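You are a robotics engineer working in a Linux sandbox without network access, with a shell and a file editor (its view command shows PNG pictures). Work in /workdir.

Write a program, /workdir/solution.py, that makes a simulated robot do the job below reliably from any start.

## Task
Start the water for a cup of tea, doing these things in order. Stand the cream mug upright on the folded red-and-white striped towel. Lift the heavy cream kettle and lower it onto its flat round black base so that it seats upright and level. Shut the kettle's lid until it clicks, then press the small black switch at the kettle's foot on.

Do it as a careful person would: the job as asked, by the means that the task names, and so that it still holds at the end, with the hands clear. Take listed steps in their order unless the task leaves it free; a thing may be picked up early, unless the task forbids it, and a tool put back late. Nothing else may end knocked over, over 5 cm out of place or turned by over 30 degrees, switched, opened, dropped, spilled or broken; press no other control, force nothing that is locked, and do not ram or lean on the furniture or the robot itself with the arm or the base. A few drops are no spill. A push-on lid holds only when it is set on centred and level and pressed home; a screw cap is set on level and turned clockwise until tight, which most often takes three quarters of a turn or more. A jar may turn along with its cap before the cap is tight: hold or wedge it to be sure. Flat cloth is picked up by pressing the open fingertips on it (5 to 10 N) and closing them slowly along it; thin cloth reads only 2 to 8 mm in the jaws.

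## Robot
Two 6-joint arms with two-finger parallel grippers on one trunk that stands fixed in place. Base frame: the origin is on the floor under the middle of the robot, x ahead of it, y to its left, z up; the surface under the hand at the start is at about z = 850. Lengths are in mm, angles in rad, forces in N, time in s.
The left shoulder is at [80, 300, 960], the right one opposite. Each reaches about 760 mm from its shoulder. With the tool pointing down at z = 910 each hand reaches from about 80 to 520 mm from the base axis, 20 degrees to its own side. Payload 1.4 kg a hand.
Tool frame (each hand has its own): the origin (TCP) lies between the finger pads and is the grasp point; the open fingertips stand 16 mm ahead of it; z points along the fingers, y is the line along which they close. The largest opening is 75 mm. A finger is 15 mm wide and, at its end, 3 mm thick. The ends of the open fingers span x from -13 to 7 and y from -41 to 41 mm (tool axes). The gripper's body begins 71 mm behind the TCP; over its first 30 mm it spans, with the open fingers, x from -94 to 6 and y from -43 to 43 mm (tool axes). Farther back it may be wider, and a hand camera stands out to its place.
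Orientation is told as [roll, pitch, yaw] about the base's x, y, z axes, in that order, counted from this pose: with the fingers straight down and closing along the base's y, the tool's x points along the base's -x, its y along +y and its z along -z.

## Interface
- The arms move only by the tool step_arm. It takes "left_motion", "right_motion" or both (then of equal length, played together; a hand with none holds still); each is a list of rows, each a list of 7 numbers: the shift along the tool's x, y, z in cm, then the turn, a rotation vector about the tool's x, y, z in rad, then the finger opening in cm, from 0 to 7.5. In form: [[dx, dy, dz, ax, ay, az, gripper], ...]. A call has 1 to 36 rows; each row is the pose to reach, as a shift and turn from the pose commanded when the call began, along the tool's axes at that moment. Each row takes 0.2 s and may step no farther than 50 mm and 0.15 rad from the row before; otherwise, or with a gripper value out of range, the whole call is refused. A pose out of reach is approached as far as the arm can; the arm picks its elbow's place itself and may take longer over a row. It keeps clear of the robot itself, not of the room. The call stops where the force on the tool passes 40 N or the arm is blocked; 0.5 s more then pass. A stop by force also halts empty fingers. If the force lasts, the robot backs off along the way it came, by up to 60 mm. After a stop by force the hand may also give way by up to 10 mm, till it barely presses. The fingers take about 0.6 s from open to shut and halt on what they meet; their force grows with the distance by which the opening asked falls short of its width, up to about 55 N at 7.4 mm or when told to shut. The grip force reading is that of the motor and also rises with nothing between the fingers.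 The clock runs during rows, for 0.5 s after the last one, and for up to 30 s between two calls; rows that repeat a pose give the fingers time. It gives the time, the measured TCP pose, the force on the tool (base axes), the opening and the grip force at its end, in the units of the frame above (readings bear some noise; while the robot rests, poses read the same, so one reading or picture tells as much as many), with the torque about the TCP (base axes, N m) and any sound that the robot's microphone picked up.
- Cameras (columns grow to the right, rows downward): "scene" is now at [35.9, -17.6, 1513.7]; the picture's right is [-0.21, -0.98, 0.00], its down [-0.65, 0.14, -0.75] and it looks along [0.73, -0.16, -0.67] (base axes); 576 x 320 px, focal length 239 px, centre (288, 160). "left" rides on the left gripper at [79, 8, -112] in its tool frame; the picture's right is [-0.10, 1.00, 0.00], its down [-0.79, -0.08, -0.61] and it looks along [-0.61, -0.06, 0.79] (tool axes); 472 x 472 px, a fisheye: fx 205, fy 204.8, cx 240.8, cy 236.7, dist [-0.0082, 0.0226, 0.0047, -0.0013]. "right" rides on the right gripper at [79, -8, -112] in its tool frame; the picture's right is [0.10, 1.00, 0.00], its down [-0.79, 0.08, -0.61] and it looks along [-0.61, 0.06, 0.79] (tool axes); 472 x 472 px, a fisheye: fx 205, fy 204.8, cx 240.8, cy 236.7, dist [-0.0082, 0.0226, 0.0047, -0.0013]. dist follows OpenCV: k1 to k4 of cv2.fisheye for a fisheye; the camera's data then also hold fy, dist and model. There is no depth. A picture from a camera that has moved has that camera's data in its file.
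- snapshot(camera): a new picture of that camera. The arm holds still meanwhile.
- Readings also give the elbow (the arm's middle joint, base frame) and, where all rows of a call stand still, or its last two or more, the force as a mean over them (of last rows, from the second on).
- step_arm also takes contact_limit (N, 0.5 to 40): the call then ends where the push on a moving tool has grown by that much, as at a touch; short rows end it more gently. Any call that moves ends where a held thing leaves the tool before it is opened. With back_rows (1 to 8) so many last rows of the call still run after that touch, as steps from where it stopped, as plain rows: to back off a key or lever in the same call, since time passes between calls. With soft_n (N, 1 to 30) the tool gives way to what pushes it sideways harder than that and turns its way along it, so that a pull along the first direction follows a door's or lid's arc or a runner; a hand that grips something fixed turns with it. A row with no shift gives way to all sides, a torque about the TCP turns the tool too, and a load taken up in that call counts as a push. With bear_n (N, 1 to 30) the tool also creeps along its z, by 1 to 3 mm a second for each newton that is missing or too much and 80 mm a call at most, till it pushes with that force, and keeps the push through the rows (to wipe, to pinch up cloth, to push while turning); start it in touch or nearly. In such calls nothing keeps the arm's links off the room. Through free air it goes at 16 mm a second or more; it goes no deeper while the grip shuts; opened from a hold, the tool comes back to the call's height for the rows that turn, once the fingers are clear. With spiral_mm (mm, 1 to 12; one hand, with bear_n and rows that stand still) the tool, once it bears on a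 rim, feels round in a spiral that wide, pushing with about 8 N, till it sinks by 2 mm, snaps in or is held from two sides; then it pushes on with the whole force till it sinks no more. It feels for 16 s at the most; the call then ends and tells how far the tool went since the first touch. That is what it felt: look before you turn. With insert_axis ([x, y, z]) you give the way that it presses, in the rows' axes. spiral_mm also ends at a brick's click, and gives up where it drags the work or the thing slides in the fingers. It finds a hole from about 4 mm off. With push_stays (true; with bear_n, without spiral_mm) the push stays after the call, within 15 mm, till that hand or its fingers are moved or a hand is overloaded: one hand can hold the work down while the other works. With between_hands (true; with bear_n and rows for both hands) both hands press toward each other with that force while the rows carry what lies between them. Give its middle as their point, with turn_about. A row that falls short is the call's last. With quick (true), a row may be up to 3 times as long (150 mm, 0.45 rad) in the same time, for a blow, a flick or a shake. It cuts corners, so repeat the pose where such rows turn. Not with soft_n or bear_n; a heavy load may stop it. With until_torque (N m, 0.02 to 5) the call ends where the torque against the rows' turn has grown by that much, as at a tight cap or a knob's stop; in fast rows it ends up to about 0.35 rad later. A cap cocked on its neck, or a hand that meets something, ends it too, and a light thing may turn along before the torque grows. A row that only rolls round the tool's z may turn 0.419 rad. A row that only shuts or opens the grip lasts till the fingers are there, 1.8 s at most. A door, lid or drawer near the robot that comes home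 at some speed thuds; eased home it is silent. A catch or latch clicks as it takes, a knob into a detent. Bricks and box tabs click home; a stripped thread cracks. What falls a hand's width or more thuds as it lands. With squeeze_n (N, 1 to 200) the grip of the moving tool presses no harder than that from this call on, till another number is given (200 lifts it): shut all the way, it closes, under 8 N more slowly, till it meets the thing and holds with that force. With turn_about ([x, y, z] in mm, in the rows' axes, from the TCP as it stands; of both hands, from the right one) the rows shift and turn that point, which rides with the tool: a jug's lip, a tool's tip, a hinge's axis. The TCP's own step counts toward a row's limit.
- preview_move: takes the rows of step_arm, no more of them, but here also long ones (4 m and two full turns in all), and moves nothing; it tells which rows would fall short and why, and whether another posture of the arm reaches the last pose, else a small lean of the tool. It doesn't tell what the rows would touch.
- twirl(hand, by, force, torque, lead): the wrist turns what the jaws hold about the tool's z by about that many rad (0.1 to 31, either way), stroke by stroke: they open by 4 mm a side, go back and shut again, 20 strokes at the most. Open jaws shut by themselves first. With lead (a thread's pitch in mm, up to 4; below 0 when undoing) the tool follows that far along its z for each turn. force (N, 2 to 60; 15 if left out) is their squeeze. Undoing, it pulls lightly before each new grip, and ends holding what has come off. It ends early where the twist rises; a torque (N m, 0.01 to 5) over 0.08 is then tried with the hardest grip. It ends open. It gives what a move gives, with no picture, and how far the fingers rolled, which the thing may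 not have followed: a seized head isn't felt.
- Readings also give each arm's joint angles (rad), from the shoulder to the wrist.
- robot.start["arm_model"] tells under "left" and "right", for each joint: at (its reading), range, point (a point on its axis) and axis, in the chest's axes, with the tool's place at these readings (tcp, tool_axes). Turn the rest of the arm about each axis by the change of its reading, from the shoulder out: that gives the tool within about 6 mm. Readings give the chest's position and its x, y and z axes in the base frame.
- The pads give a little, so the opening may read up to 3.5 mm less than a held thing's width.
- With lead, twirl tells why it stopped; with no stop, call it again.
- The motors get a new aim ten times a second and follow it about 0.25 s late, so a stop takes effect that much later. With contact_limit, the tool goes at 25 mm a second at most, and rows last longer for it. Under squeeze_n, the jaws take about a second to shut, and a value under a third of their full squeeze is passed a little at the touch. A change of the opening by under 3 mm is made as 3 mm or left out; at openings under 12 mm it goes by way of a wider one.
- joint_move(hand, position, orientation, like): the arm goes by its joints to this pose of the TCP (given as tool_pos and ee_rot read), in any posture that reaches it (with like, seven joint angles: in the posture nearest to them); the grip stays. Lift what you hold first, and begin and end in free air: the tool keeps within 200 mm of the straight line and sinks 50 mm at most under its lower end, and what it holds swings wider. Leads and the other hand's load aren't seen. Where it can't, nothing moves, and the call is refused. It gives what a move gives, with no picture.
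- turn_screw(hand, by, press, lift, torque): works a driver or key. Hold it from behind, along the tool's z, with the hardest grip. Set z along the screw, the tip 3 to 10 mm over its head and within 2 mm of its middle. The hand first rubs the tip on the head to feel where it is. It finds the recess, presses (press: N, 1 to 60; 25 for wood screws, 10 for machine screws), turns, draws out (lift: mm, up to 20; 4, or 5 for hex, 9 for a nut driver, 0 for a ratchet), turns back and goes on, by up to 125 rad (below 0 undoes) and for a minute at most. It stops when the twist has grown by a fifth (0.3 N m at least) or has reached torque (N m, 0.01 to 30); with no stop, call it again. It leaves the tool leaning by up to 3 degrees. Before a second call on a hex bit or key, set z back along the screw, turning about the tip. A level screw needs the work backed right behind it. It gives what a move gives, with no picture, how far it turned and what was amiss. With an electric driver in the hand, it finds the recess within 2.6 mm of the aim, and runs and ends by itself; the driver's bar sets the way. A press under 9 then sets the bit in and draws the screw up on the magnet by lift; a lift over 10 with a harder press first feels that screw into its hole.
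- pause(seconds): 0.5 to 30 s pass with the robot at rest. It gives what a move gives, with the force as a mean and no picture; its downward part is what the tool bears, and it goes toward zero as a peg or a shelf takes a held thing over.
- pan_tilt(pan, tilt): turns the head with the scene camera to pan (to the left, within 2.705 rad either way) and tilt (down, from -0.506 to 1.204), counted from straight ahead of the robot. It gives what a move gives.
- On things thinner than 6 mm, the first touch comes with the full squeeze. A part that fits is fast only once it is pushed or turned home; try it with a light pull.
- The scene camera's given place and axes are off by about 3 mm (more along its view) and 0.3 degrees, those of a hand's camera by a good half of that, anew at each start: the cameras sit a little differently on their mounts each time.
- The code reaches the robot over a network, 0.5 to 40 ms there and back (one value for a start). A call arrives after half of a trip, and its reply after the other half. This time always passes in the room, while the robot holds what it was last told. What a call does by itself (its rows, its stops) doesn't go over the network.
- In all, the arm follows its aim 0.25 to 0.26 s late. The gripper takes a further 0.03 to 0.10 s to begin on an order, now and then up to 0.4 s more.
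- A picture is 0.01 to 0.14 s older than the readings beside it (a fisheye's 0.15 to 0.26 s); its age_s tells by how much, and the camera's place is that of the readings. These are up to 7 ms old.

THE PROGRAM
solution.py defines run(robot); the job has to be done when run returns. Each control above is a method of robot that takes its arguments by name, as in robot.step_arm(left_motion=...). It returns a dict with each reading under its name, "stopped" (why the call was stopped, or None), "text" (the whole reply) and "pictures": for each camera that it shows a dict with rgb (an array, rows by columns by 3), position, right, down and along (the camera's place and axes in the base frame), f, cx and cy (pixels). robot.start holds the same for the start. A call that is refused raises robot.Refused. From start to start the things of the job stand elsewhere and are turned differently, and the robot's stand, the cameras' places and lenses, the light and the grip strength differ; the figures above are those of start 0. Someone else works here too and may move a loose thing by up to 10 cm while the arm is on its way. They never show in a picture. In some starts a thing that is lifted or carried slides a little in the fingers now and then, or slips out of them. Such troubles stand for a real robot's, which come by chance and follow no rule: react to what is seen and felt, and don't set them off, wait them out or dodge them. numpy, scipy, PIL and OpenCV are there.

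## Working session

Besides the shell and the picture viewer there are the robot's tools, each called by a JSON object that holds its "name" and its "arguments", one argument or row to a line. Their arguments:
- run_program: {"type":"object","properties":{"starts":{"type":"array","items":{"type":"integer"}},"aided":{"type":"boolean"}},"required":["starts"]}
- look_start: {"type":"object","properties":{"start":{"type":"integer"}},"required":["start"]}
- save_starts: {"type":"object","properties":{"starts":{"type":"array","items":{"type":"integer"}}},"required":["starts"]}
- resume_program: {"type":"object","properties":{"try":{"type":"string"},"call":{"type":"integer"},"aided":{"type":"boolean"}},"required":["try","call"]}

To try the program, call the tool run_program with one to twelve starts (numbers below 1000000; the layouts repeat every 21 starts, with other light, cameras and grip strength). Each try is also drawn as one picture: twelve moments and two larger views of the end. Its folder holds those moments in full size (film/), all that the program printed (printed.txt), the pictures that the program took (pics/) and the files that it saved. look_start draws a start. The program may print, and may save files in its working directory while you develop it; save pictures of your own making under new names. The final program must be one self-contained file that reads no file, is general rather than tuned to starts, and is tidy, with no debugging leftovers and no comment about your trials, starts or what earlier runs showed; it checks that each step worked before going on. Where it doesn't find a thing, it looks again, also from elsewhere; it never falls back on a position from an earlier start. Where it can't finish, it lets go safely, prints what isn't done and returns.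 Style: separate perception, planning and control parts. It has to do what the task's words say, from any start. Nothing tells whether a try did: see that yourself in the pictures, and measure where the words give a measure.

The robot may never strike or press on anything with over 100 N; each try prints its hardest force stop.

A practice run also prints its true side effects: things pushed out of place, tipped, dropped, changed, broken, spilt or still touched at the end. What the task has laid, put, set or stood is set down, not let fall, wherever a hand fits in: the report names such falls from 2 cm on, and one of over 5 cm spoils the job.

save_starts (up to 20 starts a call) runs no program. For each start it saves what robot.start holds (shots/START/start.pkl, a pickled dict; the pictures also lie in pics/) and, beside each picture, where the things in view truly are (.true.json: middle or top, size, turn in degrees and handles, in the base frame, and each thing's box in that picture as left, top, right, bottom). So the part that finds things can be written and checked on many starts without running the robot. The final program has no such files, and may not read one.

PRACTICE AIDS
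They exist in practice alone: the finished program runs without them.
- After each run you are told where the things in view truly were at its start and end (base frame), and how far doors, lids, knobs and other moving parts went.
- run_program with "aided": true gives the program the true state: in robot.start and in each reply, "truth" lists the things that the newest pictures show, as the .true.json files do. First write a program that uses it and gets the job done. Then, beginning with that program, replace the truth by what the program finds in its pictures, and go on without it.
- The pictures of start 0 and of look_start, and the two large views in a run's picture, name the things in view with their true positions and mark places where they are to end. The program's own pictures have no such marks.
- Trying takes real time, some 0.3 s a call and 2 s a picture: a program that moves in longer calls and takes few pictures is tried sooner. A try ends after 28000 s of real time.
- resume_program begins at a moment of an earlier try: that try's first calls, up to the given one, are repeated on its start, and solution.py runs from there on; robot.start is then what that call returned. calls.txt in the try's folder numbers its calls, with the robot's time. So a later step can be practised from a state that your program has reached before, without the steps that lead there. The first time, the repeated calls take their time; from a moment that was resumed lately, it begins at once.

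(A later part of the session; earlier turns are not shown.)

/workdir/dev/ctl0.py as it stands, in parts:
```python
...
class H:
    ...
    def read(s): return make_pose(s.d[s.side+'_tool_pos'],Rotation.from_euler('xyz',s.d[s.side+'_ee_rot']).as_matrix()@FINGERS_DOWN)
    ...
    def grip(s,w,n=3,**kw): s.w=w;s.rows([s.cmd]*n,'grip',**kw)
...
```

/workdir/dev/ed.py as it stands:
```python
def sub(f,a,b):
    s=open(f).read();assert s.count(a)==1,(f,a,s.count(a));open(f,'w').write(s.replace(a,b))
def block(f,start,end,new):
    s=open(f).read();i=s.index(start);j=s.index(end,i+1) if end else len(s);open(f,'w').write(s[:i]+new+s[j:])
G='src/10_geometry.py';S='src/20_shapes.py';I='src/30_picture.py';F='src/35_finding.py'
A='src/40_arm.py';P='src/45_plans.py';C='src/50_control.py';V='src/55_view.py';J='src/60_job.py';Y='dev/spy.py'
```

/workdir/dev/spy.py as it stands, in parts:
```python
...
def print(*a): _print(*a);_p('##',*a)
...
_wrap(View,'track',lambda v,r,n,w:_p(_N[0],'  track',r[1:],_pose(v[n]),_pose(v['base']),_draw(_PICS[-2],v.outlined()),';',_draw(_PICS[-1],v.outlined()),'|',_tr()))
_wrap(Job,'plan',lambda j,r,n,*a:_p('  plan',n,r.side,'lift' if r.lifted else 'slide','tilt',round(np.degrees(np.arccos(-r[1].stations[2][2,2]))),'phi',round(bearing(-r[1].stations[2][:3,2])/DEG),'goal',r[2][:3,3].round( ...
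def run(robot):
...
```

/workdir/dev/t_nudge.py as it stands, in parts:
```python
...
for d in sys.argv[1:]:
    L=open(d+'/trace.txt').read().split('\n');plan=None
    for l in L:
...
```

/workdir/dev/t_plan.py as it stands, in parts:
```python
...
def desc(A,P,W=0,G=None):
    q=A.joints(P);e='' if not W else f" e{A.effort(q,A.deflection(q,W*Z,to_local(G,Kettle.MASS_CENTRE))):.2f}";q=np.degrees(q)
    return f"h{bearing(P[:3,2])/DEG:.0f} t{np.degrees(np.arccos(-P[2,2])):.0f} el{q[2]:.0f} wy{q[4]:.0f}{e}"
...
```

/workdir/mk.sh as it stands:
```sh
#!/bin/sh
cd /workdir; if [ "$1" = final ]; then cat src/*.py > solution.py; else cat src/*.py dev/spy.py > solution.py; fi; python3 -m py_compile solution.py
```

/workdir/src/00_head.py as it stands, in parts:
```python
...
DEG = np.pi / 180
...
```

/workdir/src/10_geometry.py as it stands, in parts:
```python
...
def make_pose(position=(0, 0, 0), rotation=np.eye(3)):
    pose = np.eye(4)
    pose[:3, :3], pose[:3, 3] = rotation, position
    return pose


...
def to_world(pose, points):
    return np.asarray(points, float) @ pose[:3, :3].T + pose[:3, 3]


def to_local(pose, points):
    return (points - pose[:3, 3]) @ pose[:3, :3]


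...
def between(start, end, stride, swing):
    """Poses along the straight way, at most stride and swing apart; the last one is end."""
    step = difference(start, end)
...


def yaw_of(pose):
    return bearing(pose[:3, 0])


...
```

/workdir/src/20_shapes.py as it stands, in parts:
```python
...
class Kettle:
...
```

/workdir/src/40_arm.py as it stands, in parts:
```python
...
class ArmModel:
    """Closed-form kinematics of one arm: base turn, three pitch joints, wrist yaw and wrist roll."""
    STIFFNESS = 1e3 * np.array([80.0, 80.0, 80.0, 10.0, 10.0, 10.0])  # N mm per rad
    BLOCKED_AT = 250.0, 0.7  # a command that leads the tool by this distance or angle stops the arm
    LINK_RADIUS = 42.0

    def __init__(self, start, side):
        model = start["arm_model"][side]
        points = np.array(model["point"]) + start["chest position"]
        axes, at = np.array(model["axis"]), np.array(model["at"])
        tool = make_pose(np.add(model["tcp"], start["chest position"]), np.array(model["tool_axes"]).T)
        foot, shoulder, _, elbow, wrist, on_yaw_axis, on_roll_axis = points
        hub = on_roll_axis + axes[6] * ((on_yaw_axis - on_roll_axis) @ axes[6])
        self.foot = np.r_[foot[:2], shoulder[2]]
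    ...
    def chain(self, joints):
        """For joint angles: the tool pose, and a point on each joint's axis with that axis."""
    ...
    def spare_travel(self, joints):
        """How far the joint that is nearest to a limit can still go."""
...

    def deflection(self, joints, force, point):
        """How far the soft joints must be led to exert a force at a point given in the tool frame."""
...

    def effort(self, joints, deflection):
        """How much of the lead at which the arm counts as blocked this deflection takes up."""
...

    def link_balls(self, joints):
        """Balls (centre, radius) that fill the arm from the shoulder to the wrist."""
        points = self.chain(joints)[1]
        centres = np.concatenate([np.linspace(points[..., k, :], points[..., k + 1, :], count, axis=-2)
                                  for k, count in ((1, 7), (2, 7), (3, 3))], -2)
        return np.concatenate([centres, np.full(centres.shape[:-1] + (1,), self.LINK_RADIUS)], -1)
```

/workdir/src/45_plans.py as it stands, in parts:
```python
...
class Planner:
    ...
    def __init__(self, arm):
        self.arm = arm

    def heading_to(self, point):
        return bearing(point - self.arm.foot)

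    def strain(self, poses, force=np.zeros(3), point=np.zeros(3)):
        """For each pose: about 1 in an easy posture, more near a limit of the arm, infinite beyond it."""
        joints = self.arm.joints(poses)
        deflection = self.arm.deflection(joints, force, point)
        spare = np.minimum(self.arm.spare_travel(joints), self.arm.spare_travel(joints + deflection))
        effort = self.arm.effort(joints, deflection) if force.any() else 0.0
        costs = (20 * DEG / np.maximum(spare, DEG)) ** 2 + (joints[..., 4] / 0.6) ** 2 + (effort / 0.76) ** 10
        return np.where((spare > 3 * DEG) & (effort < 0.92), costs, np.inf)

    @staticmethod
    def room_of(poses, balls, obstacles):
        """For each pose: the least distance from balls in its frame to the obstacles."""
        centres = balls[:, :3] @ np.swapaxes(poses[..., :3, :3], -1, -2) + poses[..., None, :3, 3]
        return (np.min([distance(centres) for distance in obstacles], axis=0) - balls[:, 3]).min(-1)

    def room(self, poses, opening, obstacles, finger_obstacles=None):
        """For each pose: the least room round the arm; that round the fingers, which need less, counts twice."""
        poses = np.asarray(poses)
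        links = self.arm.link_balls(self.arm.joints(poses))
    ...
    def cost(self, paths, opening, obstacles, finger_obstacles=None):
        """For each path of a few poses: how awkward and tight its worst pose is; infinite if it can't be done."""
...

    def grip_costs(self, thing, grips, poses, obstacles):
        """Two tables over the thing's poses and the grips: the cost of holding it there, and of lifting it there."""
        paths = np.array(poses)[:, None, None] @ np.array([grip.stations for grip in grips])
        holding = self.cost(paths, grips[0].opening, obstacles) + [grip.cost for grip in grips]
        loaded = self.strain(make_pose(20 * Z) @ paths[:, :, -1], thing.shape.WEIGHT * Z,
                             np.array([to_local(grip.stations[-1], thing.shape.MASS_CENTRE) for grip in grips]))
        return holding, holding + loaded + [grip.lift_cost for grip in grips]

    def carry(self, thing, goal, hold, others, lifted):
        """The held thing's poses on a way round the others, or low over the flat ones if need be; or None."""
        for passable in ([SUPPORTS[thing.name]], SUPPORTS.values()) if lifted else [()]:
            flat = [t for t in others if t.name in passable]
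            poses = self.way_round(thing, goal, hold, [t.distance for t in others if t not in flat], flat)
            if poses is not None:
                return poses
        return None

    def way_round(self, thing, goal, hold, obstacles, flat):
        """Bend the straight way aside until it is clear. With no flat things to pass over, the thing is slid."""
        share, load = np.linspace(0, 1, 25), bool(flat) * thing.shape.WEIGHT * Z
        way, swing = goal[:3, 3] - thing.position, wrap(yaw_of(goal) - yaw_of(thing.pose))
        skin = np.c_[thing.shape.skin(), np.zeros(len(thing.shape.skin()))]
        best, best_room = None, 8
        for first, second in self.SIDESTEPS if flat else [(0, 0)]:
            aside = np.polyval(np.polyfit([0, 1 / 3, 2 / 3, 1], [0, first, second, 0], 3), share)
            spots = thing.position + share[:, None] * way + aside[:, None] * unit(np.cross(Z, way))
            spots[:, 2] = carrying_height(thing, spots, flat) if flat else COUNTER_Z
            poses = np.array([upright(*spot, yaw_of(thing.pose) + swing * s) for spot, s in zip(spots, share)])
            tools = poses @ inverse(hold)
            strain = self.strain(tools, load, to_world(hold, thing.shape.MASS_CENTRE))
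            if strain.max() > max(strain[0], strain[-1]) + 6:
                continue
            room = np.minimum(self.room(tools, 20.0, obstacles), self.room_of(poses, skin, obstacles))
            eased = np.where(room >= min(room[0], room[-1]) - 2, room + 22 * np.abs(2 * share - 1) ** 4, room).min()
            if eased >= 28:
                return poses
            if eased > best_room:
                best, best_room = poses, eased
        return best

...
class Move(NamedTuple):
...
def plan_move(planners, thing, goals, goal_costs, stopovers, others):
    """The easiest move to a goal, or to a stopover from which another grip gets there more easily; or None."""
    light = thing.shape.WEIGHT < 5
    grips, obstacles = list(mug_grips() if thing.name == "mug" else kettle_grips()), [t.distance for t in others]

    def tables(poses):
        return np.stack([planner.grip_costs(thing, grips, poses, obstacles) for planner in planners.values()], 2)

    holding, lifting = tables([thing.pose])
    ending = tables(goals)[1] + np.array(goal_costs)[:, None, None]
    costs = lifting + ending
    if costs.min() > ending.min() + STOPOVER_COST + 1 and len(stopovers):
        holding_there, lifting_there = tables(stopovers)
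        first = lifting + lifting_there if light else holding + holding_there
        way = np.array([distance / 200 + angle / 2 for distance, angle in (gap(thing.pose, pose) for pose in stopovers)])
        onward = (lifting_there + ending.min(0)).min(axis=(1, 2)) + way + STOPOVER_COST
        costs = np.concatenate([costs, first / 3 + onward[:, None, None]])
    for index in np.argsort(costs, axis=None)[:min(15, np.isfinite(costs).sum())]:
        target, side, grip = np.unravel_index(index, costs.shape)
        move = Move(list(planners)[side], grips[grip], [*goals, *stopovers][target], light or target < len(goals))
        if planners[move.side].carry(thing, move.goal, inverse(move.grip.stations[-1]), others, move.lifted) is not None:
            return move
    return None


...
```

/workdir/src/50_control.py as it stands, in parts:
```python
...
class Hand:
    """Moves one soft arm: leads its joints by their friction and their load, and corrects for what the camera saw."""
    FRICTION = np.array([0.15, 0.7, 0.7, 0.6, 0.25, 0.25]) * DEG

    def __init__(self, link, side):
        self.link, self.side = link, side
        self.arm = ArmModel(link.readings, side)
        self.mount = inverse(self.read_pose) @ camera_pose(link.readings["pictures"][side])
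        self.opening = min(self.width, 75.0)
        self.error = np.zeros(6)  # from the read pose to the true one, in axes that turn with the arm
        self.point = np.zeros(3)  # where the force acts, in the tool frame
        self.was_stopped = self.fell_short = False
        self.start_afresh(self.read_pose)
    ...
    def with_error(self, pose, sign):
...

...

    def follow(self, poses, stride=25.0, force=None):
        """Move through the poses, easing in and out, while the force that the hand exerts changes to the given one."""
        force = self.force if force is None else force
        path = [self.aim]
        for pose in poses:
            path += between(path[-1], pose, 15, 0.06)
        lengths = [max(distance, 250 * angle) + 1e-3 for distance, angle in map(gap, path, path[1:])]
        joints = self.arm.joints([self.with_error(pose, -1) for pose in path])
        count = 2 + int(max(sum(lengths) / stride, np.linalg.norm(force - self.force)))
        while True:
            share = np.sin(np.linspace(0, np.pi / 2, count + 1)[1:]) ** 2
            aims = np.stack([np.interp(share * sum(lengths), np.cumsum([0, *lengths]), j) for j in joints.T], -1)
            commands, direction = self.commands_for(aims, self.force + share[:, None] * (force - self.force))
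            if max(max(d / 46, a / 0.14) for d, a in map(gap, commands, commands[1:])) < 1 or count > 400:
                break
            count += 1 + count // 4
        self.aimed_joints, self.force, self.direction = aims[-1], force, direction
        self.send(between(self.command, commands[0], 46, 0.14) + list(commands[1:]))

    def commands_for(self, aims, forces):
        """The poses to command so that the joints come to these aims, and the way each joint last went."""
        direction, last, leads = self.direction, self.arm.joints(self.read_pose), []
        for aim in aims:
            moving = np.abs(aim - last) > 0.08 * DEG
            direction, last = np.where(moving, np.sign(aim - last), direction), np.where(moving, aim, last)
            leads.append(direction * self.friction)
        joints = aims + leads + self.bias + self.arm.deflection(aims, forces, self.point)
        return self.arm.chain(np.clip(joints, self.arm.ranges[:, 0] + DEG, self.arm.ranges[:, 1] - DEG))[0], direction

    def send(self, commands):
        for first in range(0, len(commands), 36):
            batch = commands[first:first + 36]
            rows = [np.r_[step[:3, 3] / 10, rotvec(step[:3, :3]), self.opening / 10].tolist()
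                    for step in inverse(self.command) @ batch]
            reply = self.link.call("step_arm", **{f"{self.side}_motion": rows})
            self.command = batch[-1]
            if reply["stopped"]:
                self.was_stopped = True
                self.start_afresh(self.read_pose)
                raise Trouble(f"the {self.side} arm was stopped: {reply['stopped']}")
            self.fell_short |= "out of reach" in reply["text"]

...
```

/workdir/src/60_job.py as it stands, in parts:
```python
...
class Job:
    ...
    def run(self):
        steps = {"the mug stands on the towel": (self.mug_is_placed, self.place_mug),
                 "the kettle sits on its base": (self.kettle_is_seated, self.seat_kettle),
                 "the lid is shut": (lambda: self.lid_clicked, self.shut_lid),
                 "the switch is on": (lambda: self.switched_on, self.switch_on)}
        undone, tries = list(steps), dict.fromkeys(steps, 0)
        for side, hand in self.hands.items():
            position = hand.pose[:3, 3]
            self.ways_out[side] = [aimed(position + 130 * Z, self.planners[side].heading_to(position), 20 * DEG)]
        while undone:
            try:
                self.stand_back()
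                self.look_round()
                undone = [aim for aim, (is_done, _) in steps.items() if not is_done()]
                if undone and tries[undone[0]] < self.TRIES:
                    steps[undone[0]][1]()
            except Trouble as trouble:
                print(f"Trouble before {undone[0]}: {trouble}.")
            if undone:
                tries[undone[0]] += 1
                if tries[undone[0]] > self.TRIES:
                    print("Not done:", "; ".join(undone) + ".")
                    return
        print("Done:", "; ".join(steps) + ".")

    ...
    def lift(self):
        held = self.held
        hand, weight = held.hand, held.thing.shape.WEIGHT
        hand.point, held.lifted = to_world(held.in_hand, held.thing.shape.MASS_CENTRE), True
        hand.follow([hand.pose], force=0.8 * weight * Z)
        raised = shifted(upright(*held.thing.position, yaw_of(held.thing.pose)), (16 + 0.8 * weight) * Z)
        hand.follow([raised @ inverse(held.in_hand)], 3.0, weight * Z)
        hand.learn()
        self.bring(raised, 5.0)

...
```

{"name": "resume_program", "arguments": {
  "try": "026_start8",
  "call": 60,
  "aided": true
}}

```text
start 8: the program ran to its end; ended at 110 s after 8 calls; force stops 0; side effects: kettle is still touched; picture: runs/035_start8/film.png
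truly, at the start (base frame, mm): mug middle [445.0, -119.0, 897.0], turned 88.0 degrees; folded tea towel middle [496.0, 279.0, 858.0], turned 155.0 degrees; kettle middle [696.0, -19.0, 948.0], turned -75.0 degrees; kettle base top [621.0, -294.0, 867.0], turned -93.0 degrees; kettle lid middle [702.0, -39.0, 1106.0], turned to 81.9 degrees (shut 0.0, open 82.0); kettle switch middle [609.0, -67.0, 872.0], turned to -0.0 degrees (shut 0.0, open 14.0); wooden spoon middle [487.0, -390.0, 858.0], turned -89.0 degrees; kettle base middle [621.0, -294.0, 861.0], turned 177.0 degrees; tasting counter fifth bay top drawer middle [534.0, 341.0, 706.0], slid to -0.0 (shut 0.0, open 336.0); tasting bowl middle [463.0, 529.0, 878.0], turned 1.0 degrees; tasting bowl middle [459.0, 669.0, 878.0], turned 1.0 degrees; rice cooker heat dial middle [748.0, 437.0, 902.0], turned to 210.0 degrees (shut 210.0, open 0.0); tasting counter fifth bay middle drawer middle [527.0, 341.0, 501.0], slid to 0.0 (shut 0.0, open 336.0); tasting counter sixth door middle [414.0, -256.0, 461.0], turned to 0.0 degrees (shut 0.0, open 92.0)
truly, at the end (base frame, mm): mug middle [477.0, 287.0, 914.0], turned 132.0 degrees; folded tea towel middle [496.0, 279.0, 858.0], turned 155.0 degrees; kettle middle [692.0, -23.0, 955.0], turned -73.0 degrees; kettle base top [621.0, -294.0, 867.0], turned -93.0 degrees; kettle lid middle [711.0, -37.0, 1113.0], turned to 81.8 degrees (shut 0.0, open 82.0); kettle switch middle [601.0, -77.0, 888.0], turned to 0.0 degrees (shut 0.0, open 14.0); saucepan lid middle [883.0, -257.0, 965.0], turned -89.0 degrees; kettle base middle [621.0, -294.0, 861.0], turned 177.0 degrees; saucepan middle [885.0, -341.0, 899.0], turned -89.0 degrees; blender middle [978.0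, -58.0, 925.0], turned -89.0 degrees; blender jug middle [979.0, -83.0, 1103.0], turned -89.0 degrees; tasting bowl middle [463.0, 529.0, 878.0], turned 1.0 degrees; blender lid middle [978.0, -58.0, 1212.0], turned -89.0 degrees; wooden spoon middle [487.0, -390.0, 858.0], turned -89.0 degrees; tasting bowl middle [459.0, 669.0, 878.0], turned 1.0 degrees; tasting counter fifth bay top drawer middle [534.0, 341.0, 706.0], slid to -0.0 (shut 0.0, open 336.0)
truly, parts that move: kettle lid turns from 0 (shut) to 82 (open) degrees: 81.9 at the start, 81.7 to 82 on the way, 81.8 at the end; kettle switch turns from 0 (shut) to 14 (open) degrees: -0 at the start, -0 to -0 on the way, 0 at the end; tasting counter fifth bay top drawer slides from 0 (shut) to 336 (open) mm: -0 at the start, -0 to -0 on the way, -0 at the end; rice cooker heat dial turns from 210 (shut) to 0 (open) degrees: 210 at the start, 210 to 210 on the way, 210 at the end; tasting counter fifth bay middle drawer slides from 0 (shut) to 336 (open) mm: 0 at the start, 0 to 0 on the way, 0 at the end; tasting counter sixth door turns from 0 (shut) to 92 (open) degrees: 0 at the start, 0 to 0 on the way, 0 at the end; blender speed dial turns from 0 (shut) to 120 (open) degrees: 0 at the start, 0 to 0 on the way, 0 at the end
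0 q [55.  53.7  2.4] K*lag [9.8 7.8 2.6] read [10.6  8.   3.8] 192 [ -6.  -1. -16.] [(859.0, 3)]
0.5 q [55.  53.7  2.5] K*lag [10.5  7.7  2.6] read [11.1  7.8  3.6] 197 [ -2.  -1. -17.] [(859.0, 3)]
1 q [54.8 53.5  2.5] K*lag [11.   7.5  2.6] read [10.9  7.4  3.3] 200 [ -0.  -0. -16.] [(862.0, 3)]
1.5 q [54.8 53.4  2.6] K*lag [11.7  7.3  2.6] read [11.   6.7  2.7] 206 [  5.   1. -16.] [(862.0, 3)]
2 q [54.8 53.3  2.8] K*lag [12.4  7.2  2.6] read [10.9  6.5  2.5] 211 [  5.   2. -16.] [(862.0, 3)]
the right arm was stopped: stopped in row 3 (right hand): the arm was blocked; the commanded pose is now the measured one
```

```bash
cd /workdir && python3 - <<'E'
exec(open('dev/ed.py').read())
sub(A,"""    LINK_RADIUS = 42.0
""","""    OWN_WEIGHT = 25.0  # N, taken as hanging at the wrist
    SHOULDER_TORQUE = 20.7e3  # N mm; under more than this the shoulder still holds, but no longer rises
    LINK_RADIUS = 42.0
""")
sub(A,"""    def link_balls(self""","""    def burden(self, joints, deflection):
        \"\"\"How much of the shoulder's torque the arm and the load behind this deflection take up.\"\"\"
        points = self.chain(joints)[1]
        reach = np.linalg.norm(points[..., 3, :2] - points[..., 1, :2], axis=-1)
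        return (self.OWN_WEIGHT * reach - self.STIFFNESS[1] * deflection[..., 1]) / self.SHOULDER_TORQUE

    def link_balls(self""")
sub('dev/t_plan.py',"""f" e{A.effort(q,A.deflection(q,W*Z,to_local(G,Kettle.MASS_CENTRE))):.2f}";""","""f" e{A.effort(q,A.deflection(q,W*Z,to_local(G,Kettle.MASS_CENTRE))):.2f} b{A.burden(q,A.deflection(q,W*Z,to_local(G,Kettle.MASS_CENTRE))):.3f}";""")
E
cat > dev/allplans.sh <<'E'
cd /workdir;(python3 dev/t_plan.py 0 1 2 3 4 5 6 7 8 9 10 > /tmp/a.txt & python3 dev/t_plan.py 11 12 13 14 15 16 17 18 19 20 > /tmp/b.txt; wait); cat /tmp/a.txt /tmp/b.txt | sed -E 's/ M[lr] .*//; s/\|L ([0-9.]*) [^|]*\|S ([0-9.]*).*/L\1 S\2/' | tr -d '\n' | sed -E 's/ ?([0-9]+)    K/\n\1 K/g; s/    K/ | K/g'; echo
E
sed -i 's/out=f.{s:2d} ./out=f"#{s} "/' dev/t_plan.py; sed -i 's/s\/ ?(\[0-9\]+)    K/s\/#([0-9]+)    K/' dev/allplans.sh; sh dev/allplans.sh | sed -E 's/ h-?[0-9]+//g'; grep -n "WEIGHT\|MASS_CENTRE" src/20_shapes.py
```

```text
0 Kr lift phi-88 y-85 t70 el88 wy1 e0.70 b0.891 > y-105 t70 el73 wy7 e0.68 b0.945 L2.8 S0.9
1 Kl slide [0. 0.] phi-60 y-163 t70 el111 wy-33 > y-113 t70 el81 wy32  | Kl lift phi-78 y-113 t70 el89 wy12 e0.64 b0.877 > y-150 t70 el53 wy-12 e0.85 b1.053 L4.7 S1.9
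2 Kr lift phi-78 y-94 t70 el63 wy-6 e0.80 b1.023 > y-120 t70 el114 wy-2 e0.73 b0.734 L1.8 S0.7
3 Kr slide [-100.    0.] phi-30 y-176 t70 el53 wy-60 > y-76 t70 el50 wy60  | Kr lift phi-88 y-76 t70 el93 wy-3 e0.72 b0.872 > y-105 t70 el89 wy4 e0.67 b0.873 L2.3 S0.8
4 Kl lift phi-88 y-83 t76 el78 wy35 e0.49 b0.886 > y-135 t76 el59 wy-1 e0.79 b1.027 L2.5 S1.1
5 Kr lift phi-78 y-72 t76 el58 wy-1 e0.82 b1.044 > y-90 t76 el82 wy9 e0.71 b0.925 L2.4 S0.7
6 Kr lift phi-78 y-89 t70 el99 wy3 e0.70 b0.837 > y-120 t70 el105 wy6 e0.66 b0.784 L1.8 S0.7
7 Kr lift phi-78 y-101 t70 el79 wy-10 e0.82 b0.961 > y-120 t70 el99 wy6 e0.67 b0.823 L1.9 S0.7
8 Kr lift phi-88 y-75 t70 el60 wy1 e0.75 b1.014 > y-105 t70 el112 wy-1 e0.69 b0.741 L1.9 S0.8
9 Kr slide [-100.  -50.] phi-70 y-94 t70 el70 wy-13 > y-69 t70 el92 wy18  | Kr lift phi-88 y-69 t70 el98 wy-3 e0.72 b0.842 > y-90 t70 el89 wy-2 e0.73 b0.884 L2.2 S0.7
10 Kr slide [-100.  -50.] phi-30 y-161 t70 el54 wy-44 > y-86 t70 el60 wy52  | Kr lift phi-78 y-86 t76 el91 wy-1 e0.76 b0.900 > y-105 t76 el57 wy-6 e0.84 b1.048 L5.8 S1.0
11 Kr slide [-100.  -50.] phi-78 y-88 t70 el48 wy-17 > y-63 t70 el80 wy13  | Kr lift phi-88 y-63 t70 el84 wy1 e0.70 b0.912 > y-90 t70 el81 wy-2 e0.73 b0.926 L2.4 S0.7
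12 Kr lift phi-78 y-106 t70 el92 wy-16 e0.85 b0.901 > y-120 t70 el98 wy8 e0.65 b0.825 L1.9 S0.7
13 Kl slide [-50.   0.] phi-70 y168 t70 el102 wy-62 > y-92 t70 el53 wy58  | Kr slide [0. 0.] phi-70 y-92 t70 el107 wy-10 > y-67 t70 el88 wy21  | Kr lift phi-88 y-67 t70 el95 wy0 e0.70 b0.854 > y-90 t70 el82 wy3 e0.69 b0.912 L2.5 S0.8
14 Kr slide [  0. -50.] phi-15 y-177 t70 el82 wy-49 > y-102 t70 el62 wy55  | Kr lift phi-78 y-102 t70 el89 wy-15 e0.85 b0.913 > y-105 t70 el80 wy5 e0.71 b0.925 L2.6 S0.7
15 Kr lift phi-88 y-93 t70 el98 wy-5 e0.74 b0.843 > y-105 t70 el81 wy12 e0.63 b0.900 L2.2 S1.0
16 Kr lift phi-78 y-93 t70 el94 wy-9 e0.80 b0.878 > y-105 t70 el100 wy3 e0.69 b0.822 L1.8 S0.7
17 Kr slide [-100.    0.] phi-60 y-133 t70 el62 wy-48 > y-58 t70 el50 wy39  | Kr lift phi-88 y-58 t70 el72 wy8 e0.68 b0.957 > y-90 t70 el74 wy5 e0.70 b0.948 L2.7 S0.8
18 Kr slide [-50. -50.] phi-78 y-102 t70 el66 wy-29 > y-77 t70 el81 wy4  | Kr lift phi-88 y-77 t70 el83 wy-7 e0.77 b0.927 > y-90 t70 el112 wy11 e0.59 b0.724 L2.2 S1.0
19 Kr lift phi-88 y-79 t70 el70 wy2 e0.72 b0.974 > y-105 t70 el84 wy-1 e0.72 b0.905 L2.4 S0.8
20 Kr lift phi-88 y-87 t76 el61 wy7 e0.74 b1.013 > y-120 t76 el103 wy5 e0.67 b0.804 L2.1 S0.8
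58:    WEIGHT, MASS_CENTRE = 3.0, np.array([4.0, 0, 45])
113:    WEIGHT, MASS_CENTRE = 14.0, np.array([8.0, 0, 80])
```

```bash
cd /workdir && python3 - <<'E'
exec(open('dev/ed.py').read())
sub(P,"""        self.arm = arm

""","""        self.arm = arm
        self.strength = 0.95  # the burden up to which the shoulder is trusted to draw a load in

""")
block(P,"    def strain(self","    @staticmethod\n    def room_of",'''    def strain(self, poses, force=np.zeros(3), point=np.zeros(3)):
        """For each pose: about 1 in an easy posture, more near a limit of the arm, infinite beyond it."""
        joints = self.arm.joints(poses)
        deflection = self.arm.deflection(joints, force, point)
        spare = np.minimum(self.arm.spare_travel(joints), self.arm.spare_travel(joints + deflection))
        effort = self.arm.effort(joints, deflection) if force.any() else 0.0
        costs = (20 * DEG / np.maximum(spare, DEG)) ** 2 + (joints[..., 4] / 0.6) ** 2 + (effort / 0.73) ** 12
        return np.where((spare > 3 * DEG) & (effort < 0.9), costs, np.inf)

    def burden(self, poses, force, point):
        joints = self.arm.joints(poses)
        return self.arm.burden(joints, self.arm.deflection(joints, force, point))

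''')
block(P,"    def grip_costs(self","    def carry(self",'''    def grip_costs(self, thing, grips, poses, obstacles):
        """Three tables over the thing's poses and the grips: the cost to hold it, set it down and pick it up there."""
        paths = np.array(poses)[:, None, None] @ np.array([grip.stations for grip in grips])
        holding = self.cost(paths, grips[0].opening, obstacles) + [grip.cost for grip in grips]
        load = (make_pose(20 * Z) @ paths[:, :, -1], thing.shape.WEIGHT * Z,
                np.array([to_local(grip.stations[-1], thing.shape.MASS_CENTRE) for grip in grips]))
        burden = self.burden(*load)
        setting = holding + self.strain(*load) + burden ** 20 + [grip.lift_cost for grip in grips]
        return holding, setting, setting + 6 * (burden / self.strength) ** 40

''')
sub(P,"""        best, best_room = None, 8
""","""        best, best_room, centre = None, 8, to_world(hold, thing.shape.MASS_CENTRE)
""")
sub(P,"""            strain = self.strain(tools, load, to_world(hold, thing.shape.MASS_CENTRE))
            if strain.max() > max(strain[0], strain[-1]) + 6:
""","""            strain, burden = self.strain(tools, load, centre), self.burden(tools, load, centre)
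            if strain.max() > max(strain[[0, -1]]) + 6 or burden.max() > max(*burden[[0, -1]] + 0.01, self.strength):
""")
sub(P,"""    holding, lifting = tables([thing.pose])
""","""    holding, _, lifting = tables([thing.pose])
""")
sub(P,"""        holding_there, lifting_there = tables(stopovers)
        first = lifting + lifting_there if""","""        holding_there, setting_there, lifting_there = tables(stopovers)
        first = lifting + setting_there if""")
E
sh dev/allplans.sh | sed -E 's/ h-?[0-9]+//g'
```

```text
0 Kr lift phi-88 y-85 t70 el88 wy1 e0.70 b0.891 > y-105 t70 el73 wy7 e0.68 b0.945 L2.8 S0.9
1 Kr slide [-100. -100.] phi45 y-163 t70 el52 wy22 > y147 t70 el70 wy-41  | Kr lift phi78 y147 t70 el85 wy-4 e0.70 b0.912 > y135 t70 el70 wy3 e0.77 b0.984 L3.4 S
2 Kr slide [-100.    0.] phi-88 y-94 t70 el64 wy-18 > y-69 t70 el84 wy10  | Kr lift phi-88 y-69 t70 el84 wy10 e0.64 b0.897 > y-105 t70 el107 wy5 e0.65 b0.763 L2.0 S0.8
3 Kr slide [-100.    0.] phi-30 y-176 t70 el53 wy-60 > y-76 t70 el50 wy60  | Kr lift phi-88 y-76 t70 el93 wy-3 e0.72 b0.872 > y-105 t70 el89 wy4 e0.67 b0.873 L2.3 S0.8
4 Kl lift phi-88 y-83 t76 el78 wy35 e0.49 b0.886 > y-135 t76 el59 wy-1 e0.79 b1.027 L2.5 S1.1
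5 Kr slide [ -50. -100.] phi-78 y-72 t70 el50 wy-1 > y-72 t70 el92 wy5  | Kr lift phi-78 y-72 t70 el92 wy5 e0.68 b0.874 > y-90 t70 el77 wy9 e0.69 b0.937 L2.4 S0.7
6 Kr lift phi-78 y-89 t70 el99 wy3 e0.70 b0.837 > y-120 t70 el105 wy6 e0.66 b0.784 L1.8 S0.7
7 Kr slide [-100.    0.] phi-78 y-101 t70 el79 wy-10 > y-76 t70 el93 wy19  | Kr lift phi-88 y-76 t70 el98 wy7 e0.63 b0.828 > y-105 t70 el90 wy12 e0.61 b0.855 L1.9 S1.0
8 Kr slide [-100.  -50.] phi-88 y-75 t70 el60 wy1 > y-75 t70 el103 wy3  | Kr lift phi-88 y-75 t70 el103 wy3 e0.66 b0.804 > y-105 t70 el112 wy-1 e0.69 b0.741 L1.9 S0.8
9 Kr slide [-100.  -50.] phi-70 y-94 t70 el70 wy-13 > y-69 t70 el92 wy18  | Kr lift phi-88 y-69 t70 el98 wy-3 e0.72 b0.842 > y-90 t70 el89 wy-2 e0.73 b0.884 L2.2 S0.7
10 Kr slide [-100.  -50.] phi-30 y-161 t70 el54 wy-44 > y-86 t70 el60 wy52  | Kr lift phi-78 y-86 t76 el91 wy-1 e0.76 b0.900 > y-105 t76 el57 wy-6 e0.84 b1.048 L5.8 S1.0
11 Kr slide [-100. -100.] phi-78 y-88 t70 el48 wy-17 > y-63 t70 el87 wy18  | Kr lift phi-88 y-63 t70 el92 wy6 e0.65 b0.864 > y-90 t70 el81 wy-2 e0.73 b0.926 L2.4 S0.7
12 Kr slide [-50.   0.] phi-78 y-106 t70 el92 wy-16 > y-81 t70 el91 wy14  | Kr lift phi-88 y-81 t70 el95 wy3 e0.68 b0.854 > y-105 t70 el89 wy14 e0.60 b0.858 L2.0 S1.0
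13 Kl slide [-50.   0.] phi-70 y168 t70 el102 wy-62 > y-92 t70 el53 wy58  | Kr slide [0. 0.] phi-70 y-92 t70 el107 wy-10 > y-67 t70 el88 wy21  | Kr lift phi-88 y-67 t70 el95 wy0 e0.70 b0.854 > y-90 t70 el82 wy3 e0.69 b0.912 L2.5 S0.8
14 Kr slide [-50. -50.] phi-15 y-177 t70 el82 wy-49 > y-102 t70 el84 wy54  | Kr slide [0. 0.] phi-78 y-102 t70 el105 wy-17 > y-77 t70 el88 wy14  | Kr lift phi-88 y-77 t70 el92 wy3 e0.68 b0.868 > y-90 t70 el69 wy11 e0.67 b0.957 L2.6 S1.0
15 Kr lift phi-78 y-93 t70 el96 wy7 e0.66 b0.849 > y-120 t70 el91 wy6 e0.67 b0.868 L2.0 S0.7
16 Kr lift phi-78 y-93 t70 el94 wy-9 e0.80 b0.878 > y-105 t70 el100 wy3 e0.69 b0.822 L1.8 S0.7
17 Kr slide [-100. -150.] phi-60 y-133 t70 el62 wy-48 > y-83 t70 el102 wy27  | Kr lift phi-88 y-83 t70 el110 wy-6 e0.74 b0.775 > y-90 t70 el74 wy5 e0.70 b0.948 L2.7 S0.8
18 Kr slide [-100. -100.] phi-78 y-102 t70 el66 wy-29 > y-77 t70 el102 wy8  | Kr lift phi-88 y-77 t70 el105 wy-4 e0.73 b0.801 > y-90 t70 el112 wy11 e0.59 b0.724 L2.2 S1.0
19 Kr slide [-50. -50.] phi-88 y-79 t70 el70 wy2 > y-79 t70 el92 wy6  | Kr lift phi-88 y-79 t70 el92 wy6 e0.64 b0.860 > y-105 t70 el84 wy-1 e0.72 b0.905 L2.4 S0.8
20 Kr slide [-100.    0.] phi-100 y-87 t70 el59 wy-7 > y-87 t70 el99 wy-7  | Kr lift phi-88 y-87 t70 el96 wy8 e0.63 b0.835 > y-120 t70 el99 wy4 e0.66 b0.815 L2.1 S0.8
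```

```bash
cd /workdir && python3 - <<'E'
exec(open('dev/ed.py').read())
block(C,"    def follow(self","    def send(self",'''    def follow(self, poses, stride=25.0, force=None):
        """Move through the poses, easing in and out, while the force that the hand exerts changes to the given one."""
        force = self.force if force is None else force
        path = [self.aim]
        for pose in poses:
            path += between(path[-1], pose, 15, 0.06)
        lengths = [max(distance, 250 * angle) + 1e-3 for distance, angle in map(gap, path, path[1:])]
        joints = self.arm.joints([self.with_error(pose, -1) for pose in path])
        count = 2 + int(max(sum(lengths) / stride, np.linalg.norm(force - self.force)))
        while True:
            share = np.sin(np.linspace(0, np.pi / 2, count + 1)[1:]) ** 2
            aims = np.stack([np.interp(share * sum(lengths), np.cumsum([0, *lengths]), j) for j in joints.T], -1)
            directions = self.directions_along(aims)
            commands = self.command_for(aims, self.force + share[:, None] * (force - self.force), directions)
            if max(max(d / 46, a / 0.14) for d, a in map(gap, commands, commands[1:])) < 1 or count > 400:
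                break
            count += 1 + count // 4
        commands = between(self.command, commands[0], 46, 0.14) + list(commands[1:])
        self.aimed_joints, self.direction = aims[-1], directions[-1]
        self.force = np.maximum(force, -self.LASTING_FORCE)
        if np.linalg.norm(force) > self.LASTING_FORCE:
            eased = self.command_for(aims[-1], self.force, 0)
            commands += [commands[-1], *between(commands[-1], eased, 46, 0.14), eased]
        self.send(commands)

    def directions_along(self, aims):
        """For each of these joint aims in turn, the way each joint last went."""
        directions, last = [self.direction], self.arm.joints(self.read_pose)
        for aim in aims:
            moving = np.abs(aim - last) > 0.08 * DEG
            directions.append(np.where(moving, np.sign(aim - last), directions[-1]))
            last = np.where(moving, aim, last)
        return np.array(directions[1:])

    def command_for(self, aim, force, direction):
        """The pose to command so that the joints come to their aim against their friction, and exert the force."""
        joints = aim + direction * self.friction + self.bias + self.arm.deflection(aim, force, self.point)
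        return self.arm.chain(np.clip(joints, self.arm.ranges[:, 0] + DEG, self.arm.ranges[:, 1] - DEG))[0]

''')
sub(C,"""0.25, 0.25]) * DEG
""","""0.25, 0.25]) * DEG
    LASTING_FORCE = 12.0  # a call that ends with a long lead counts as blocked, so above this force it eases off first
""")
sub(J,"""        held = self.held
        try:
            if held.lifted and not held.hand.was_stopped:
""","""        held = self.held
        try:
            if held.lifted and held.hand.was_stopped:
                self.planners[held.hand.side].strength -= 0.04
            elif held.lifted:
""")
sub('dev/spy.py',"""round(yaw_of(r[2])/DEG)))""","""round(yaw_of(r[2])/DEG),'burden',j.planners[r.side].burden(np.array([j.view[n].pose,r.goal])@r.grip.stations[2],j.view[n].shape.WEIGHT*Z,to_local(r.grip.stations[2],j.view[n].shape.MASS_CENTRE)).round(2).tolist()))""")
E
cat > dev/res.py <<'E'
import sys,glob,re
# res.py RUN: one line per start
for d in sorted(glob.glob(f'runs/{sys.argv[1]}_*'),key=lambda d:int(d.split('start')[1])):
    try:L=open(d+'/trace.txt').read().split('\n')
    except: continue
    print(d[5:],' '.join(re.sub(r'  plan (.)\w* (.)\w* (\w+).*',r'\1\2-\3',l) for l in L if l.startswith('  plan')))
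    for i,l in enumerate(L):
        if l.startswith('##'):print('    ',[x.split()[0] for x in L[:i] if x[:1].isdigit()][-1],l[3:].replace('Trouble before ','')[:170] if 'Done:' not in l else 'Done')
E
./mk.sh
```

```text
(no output)
```

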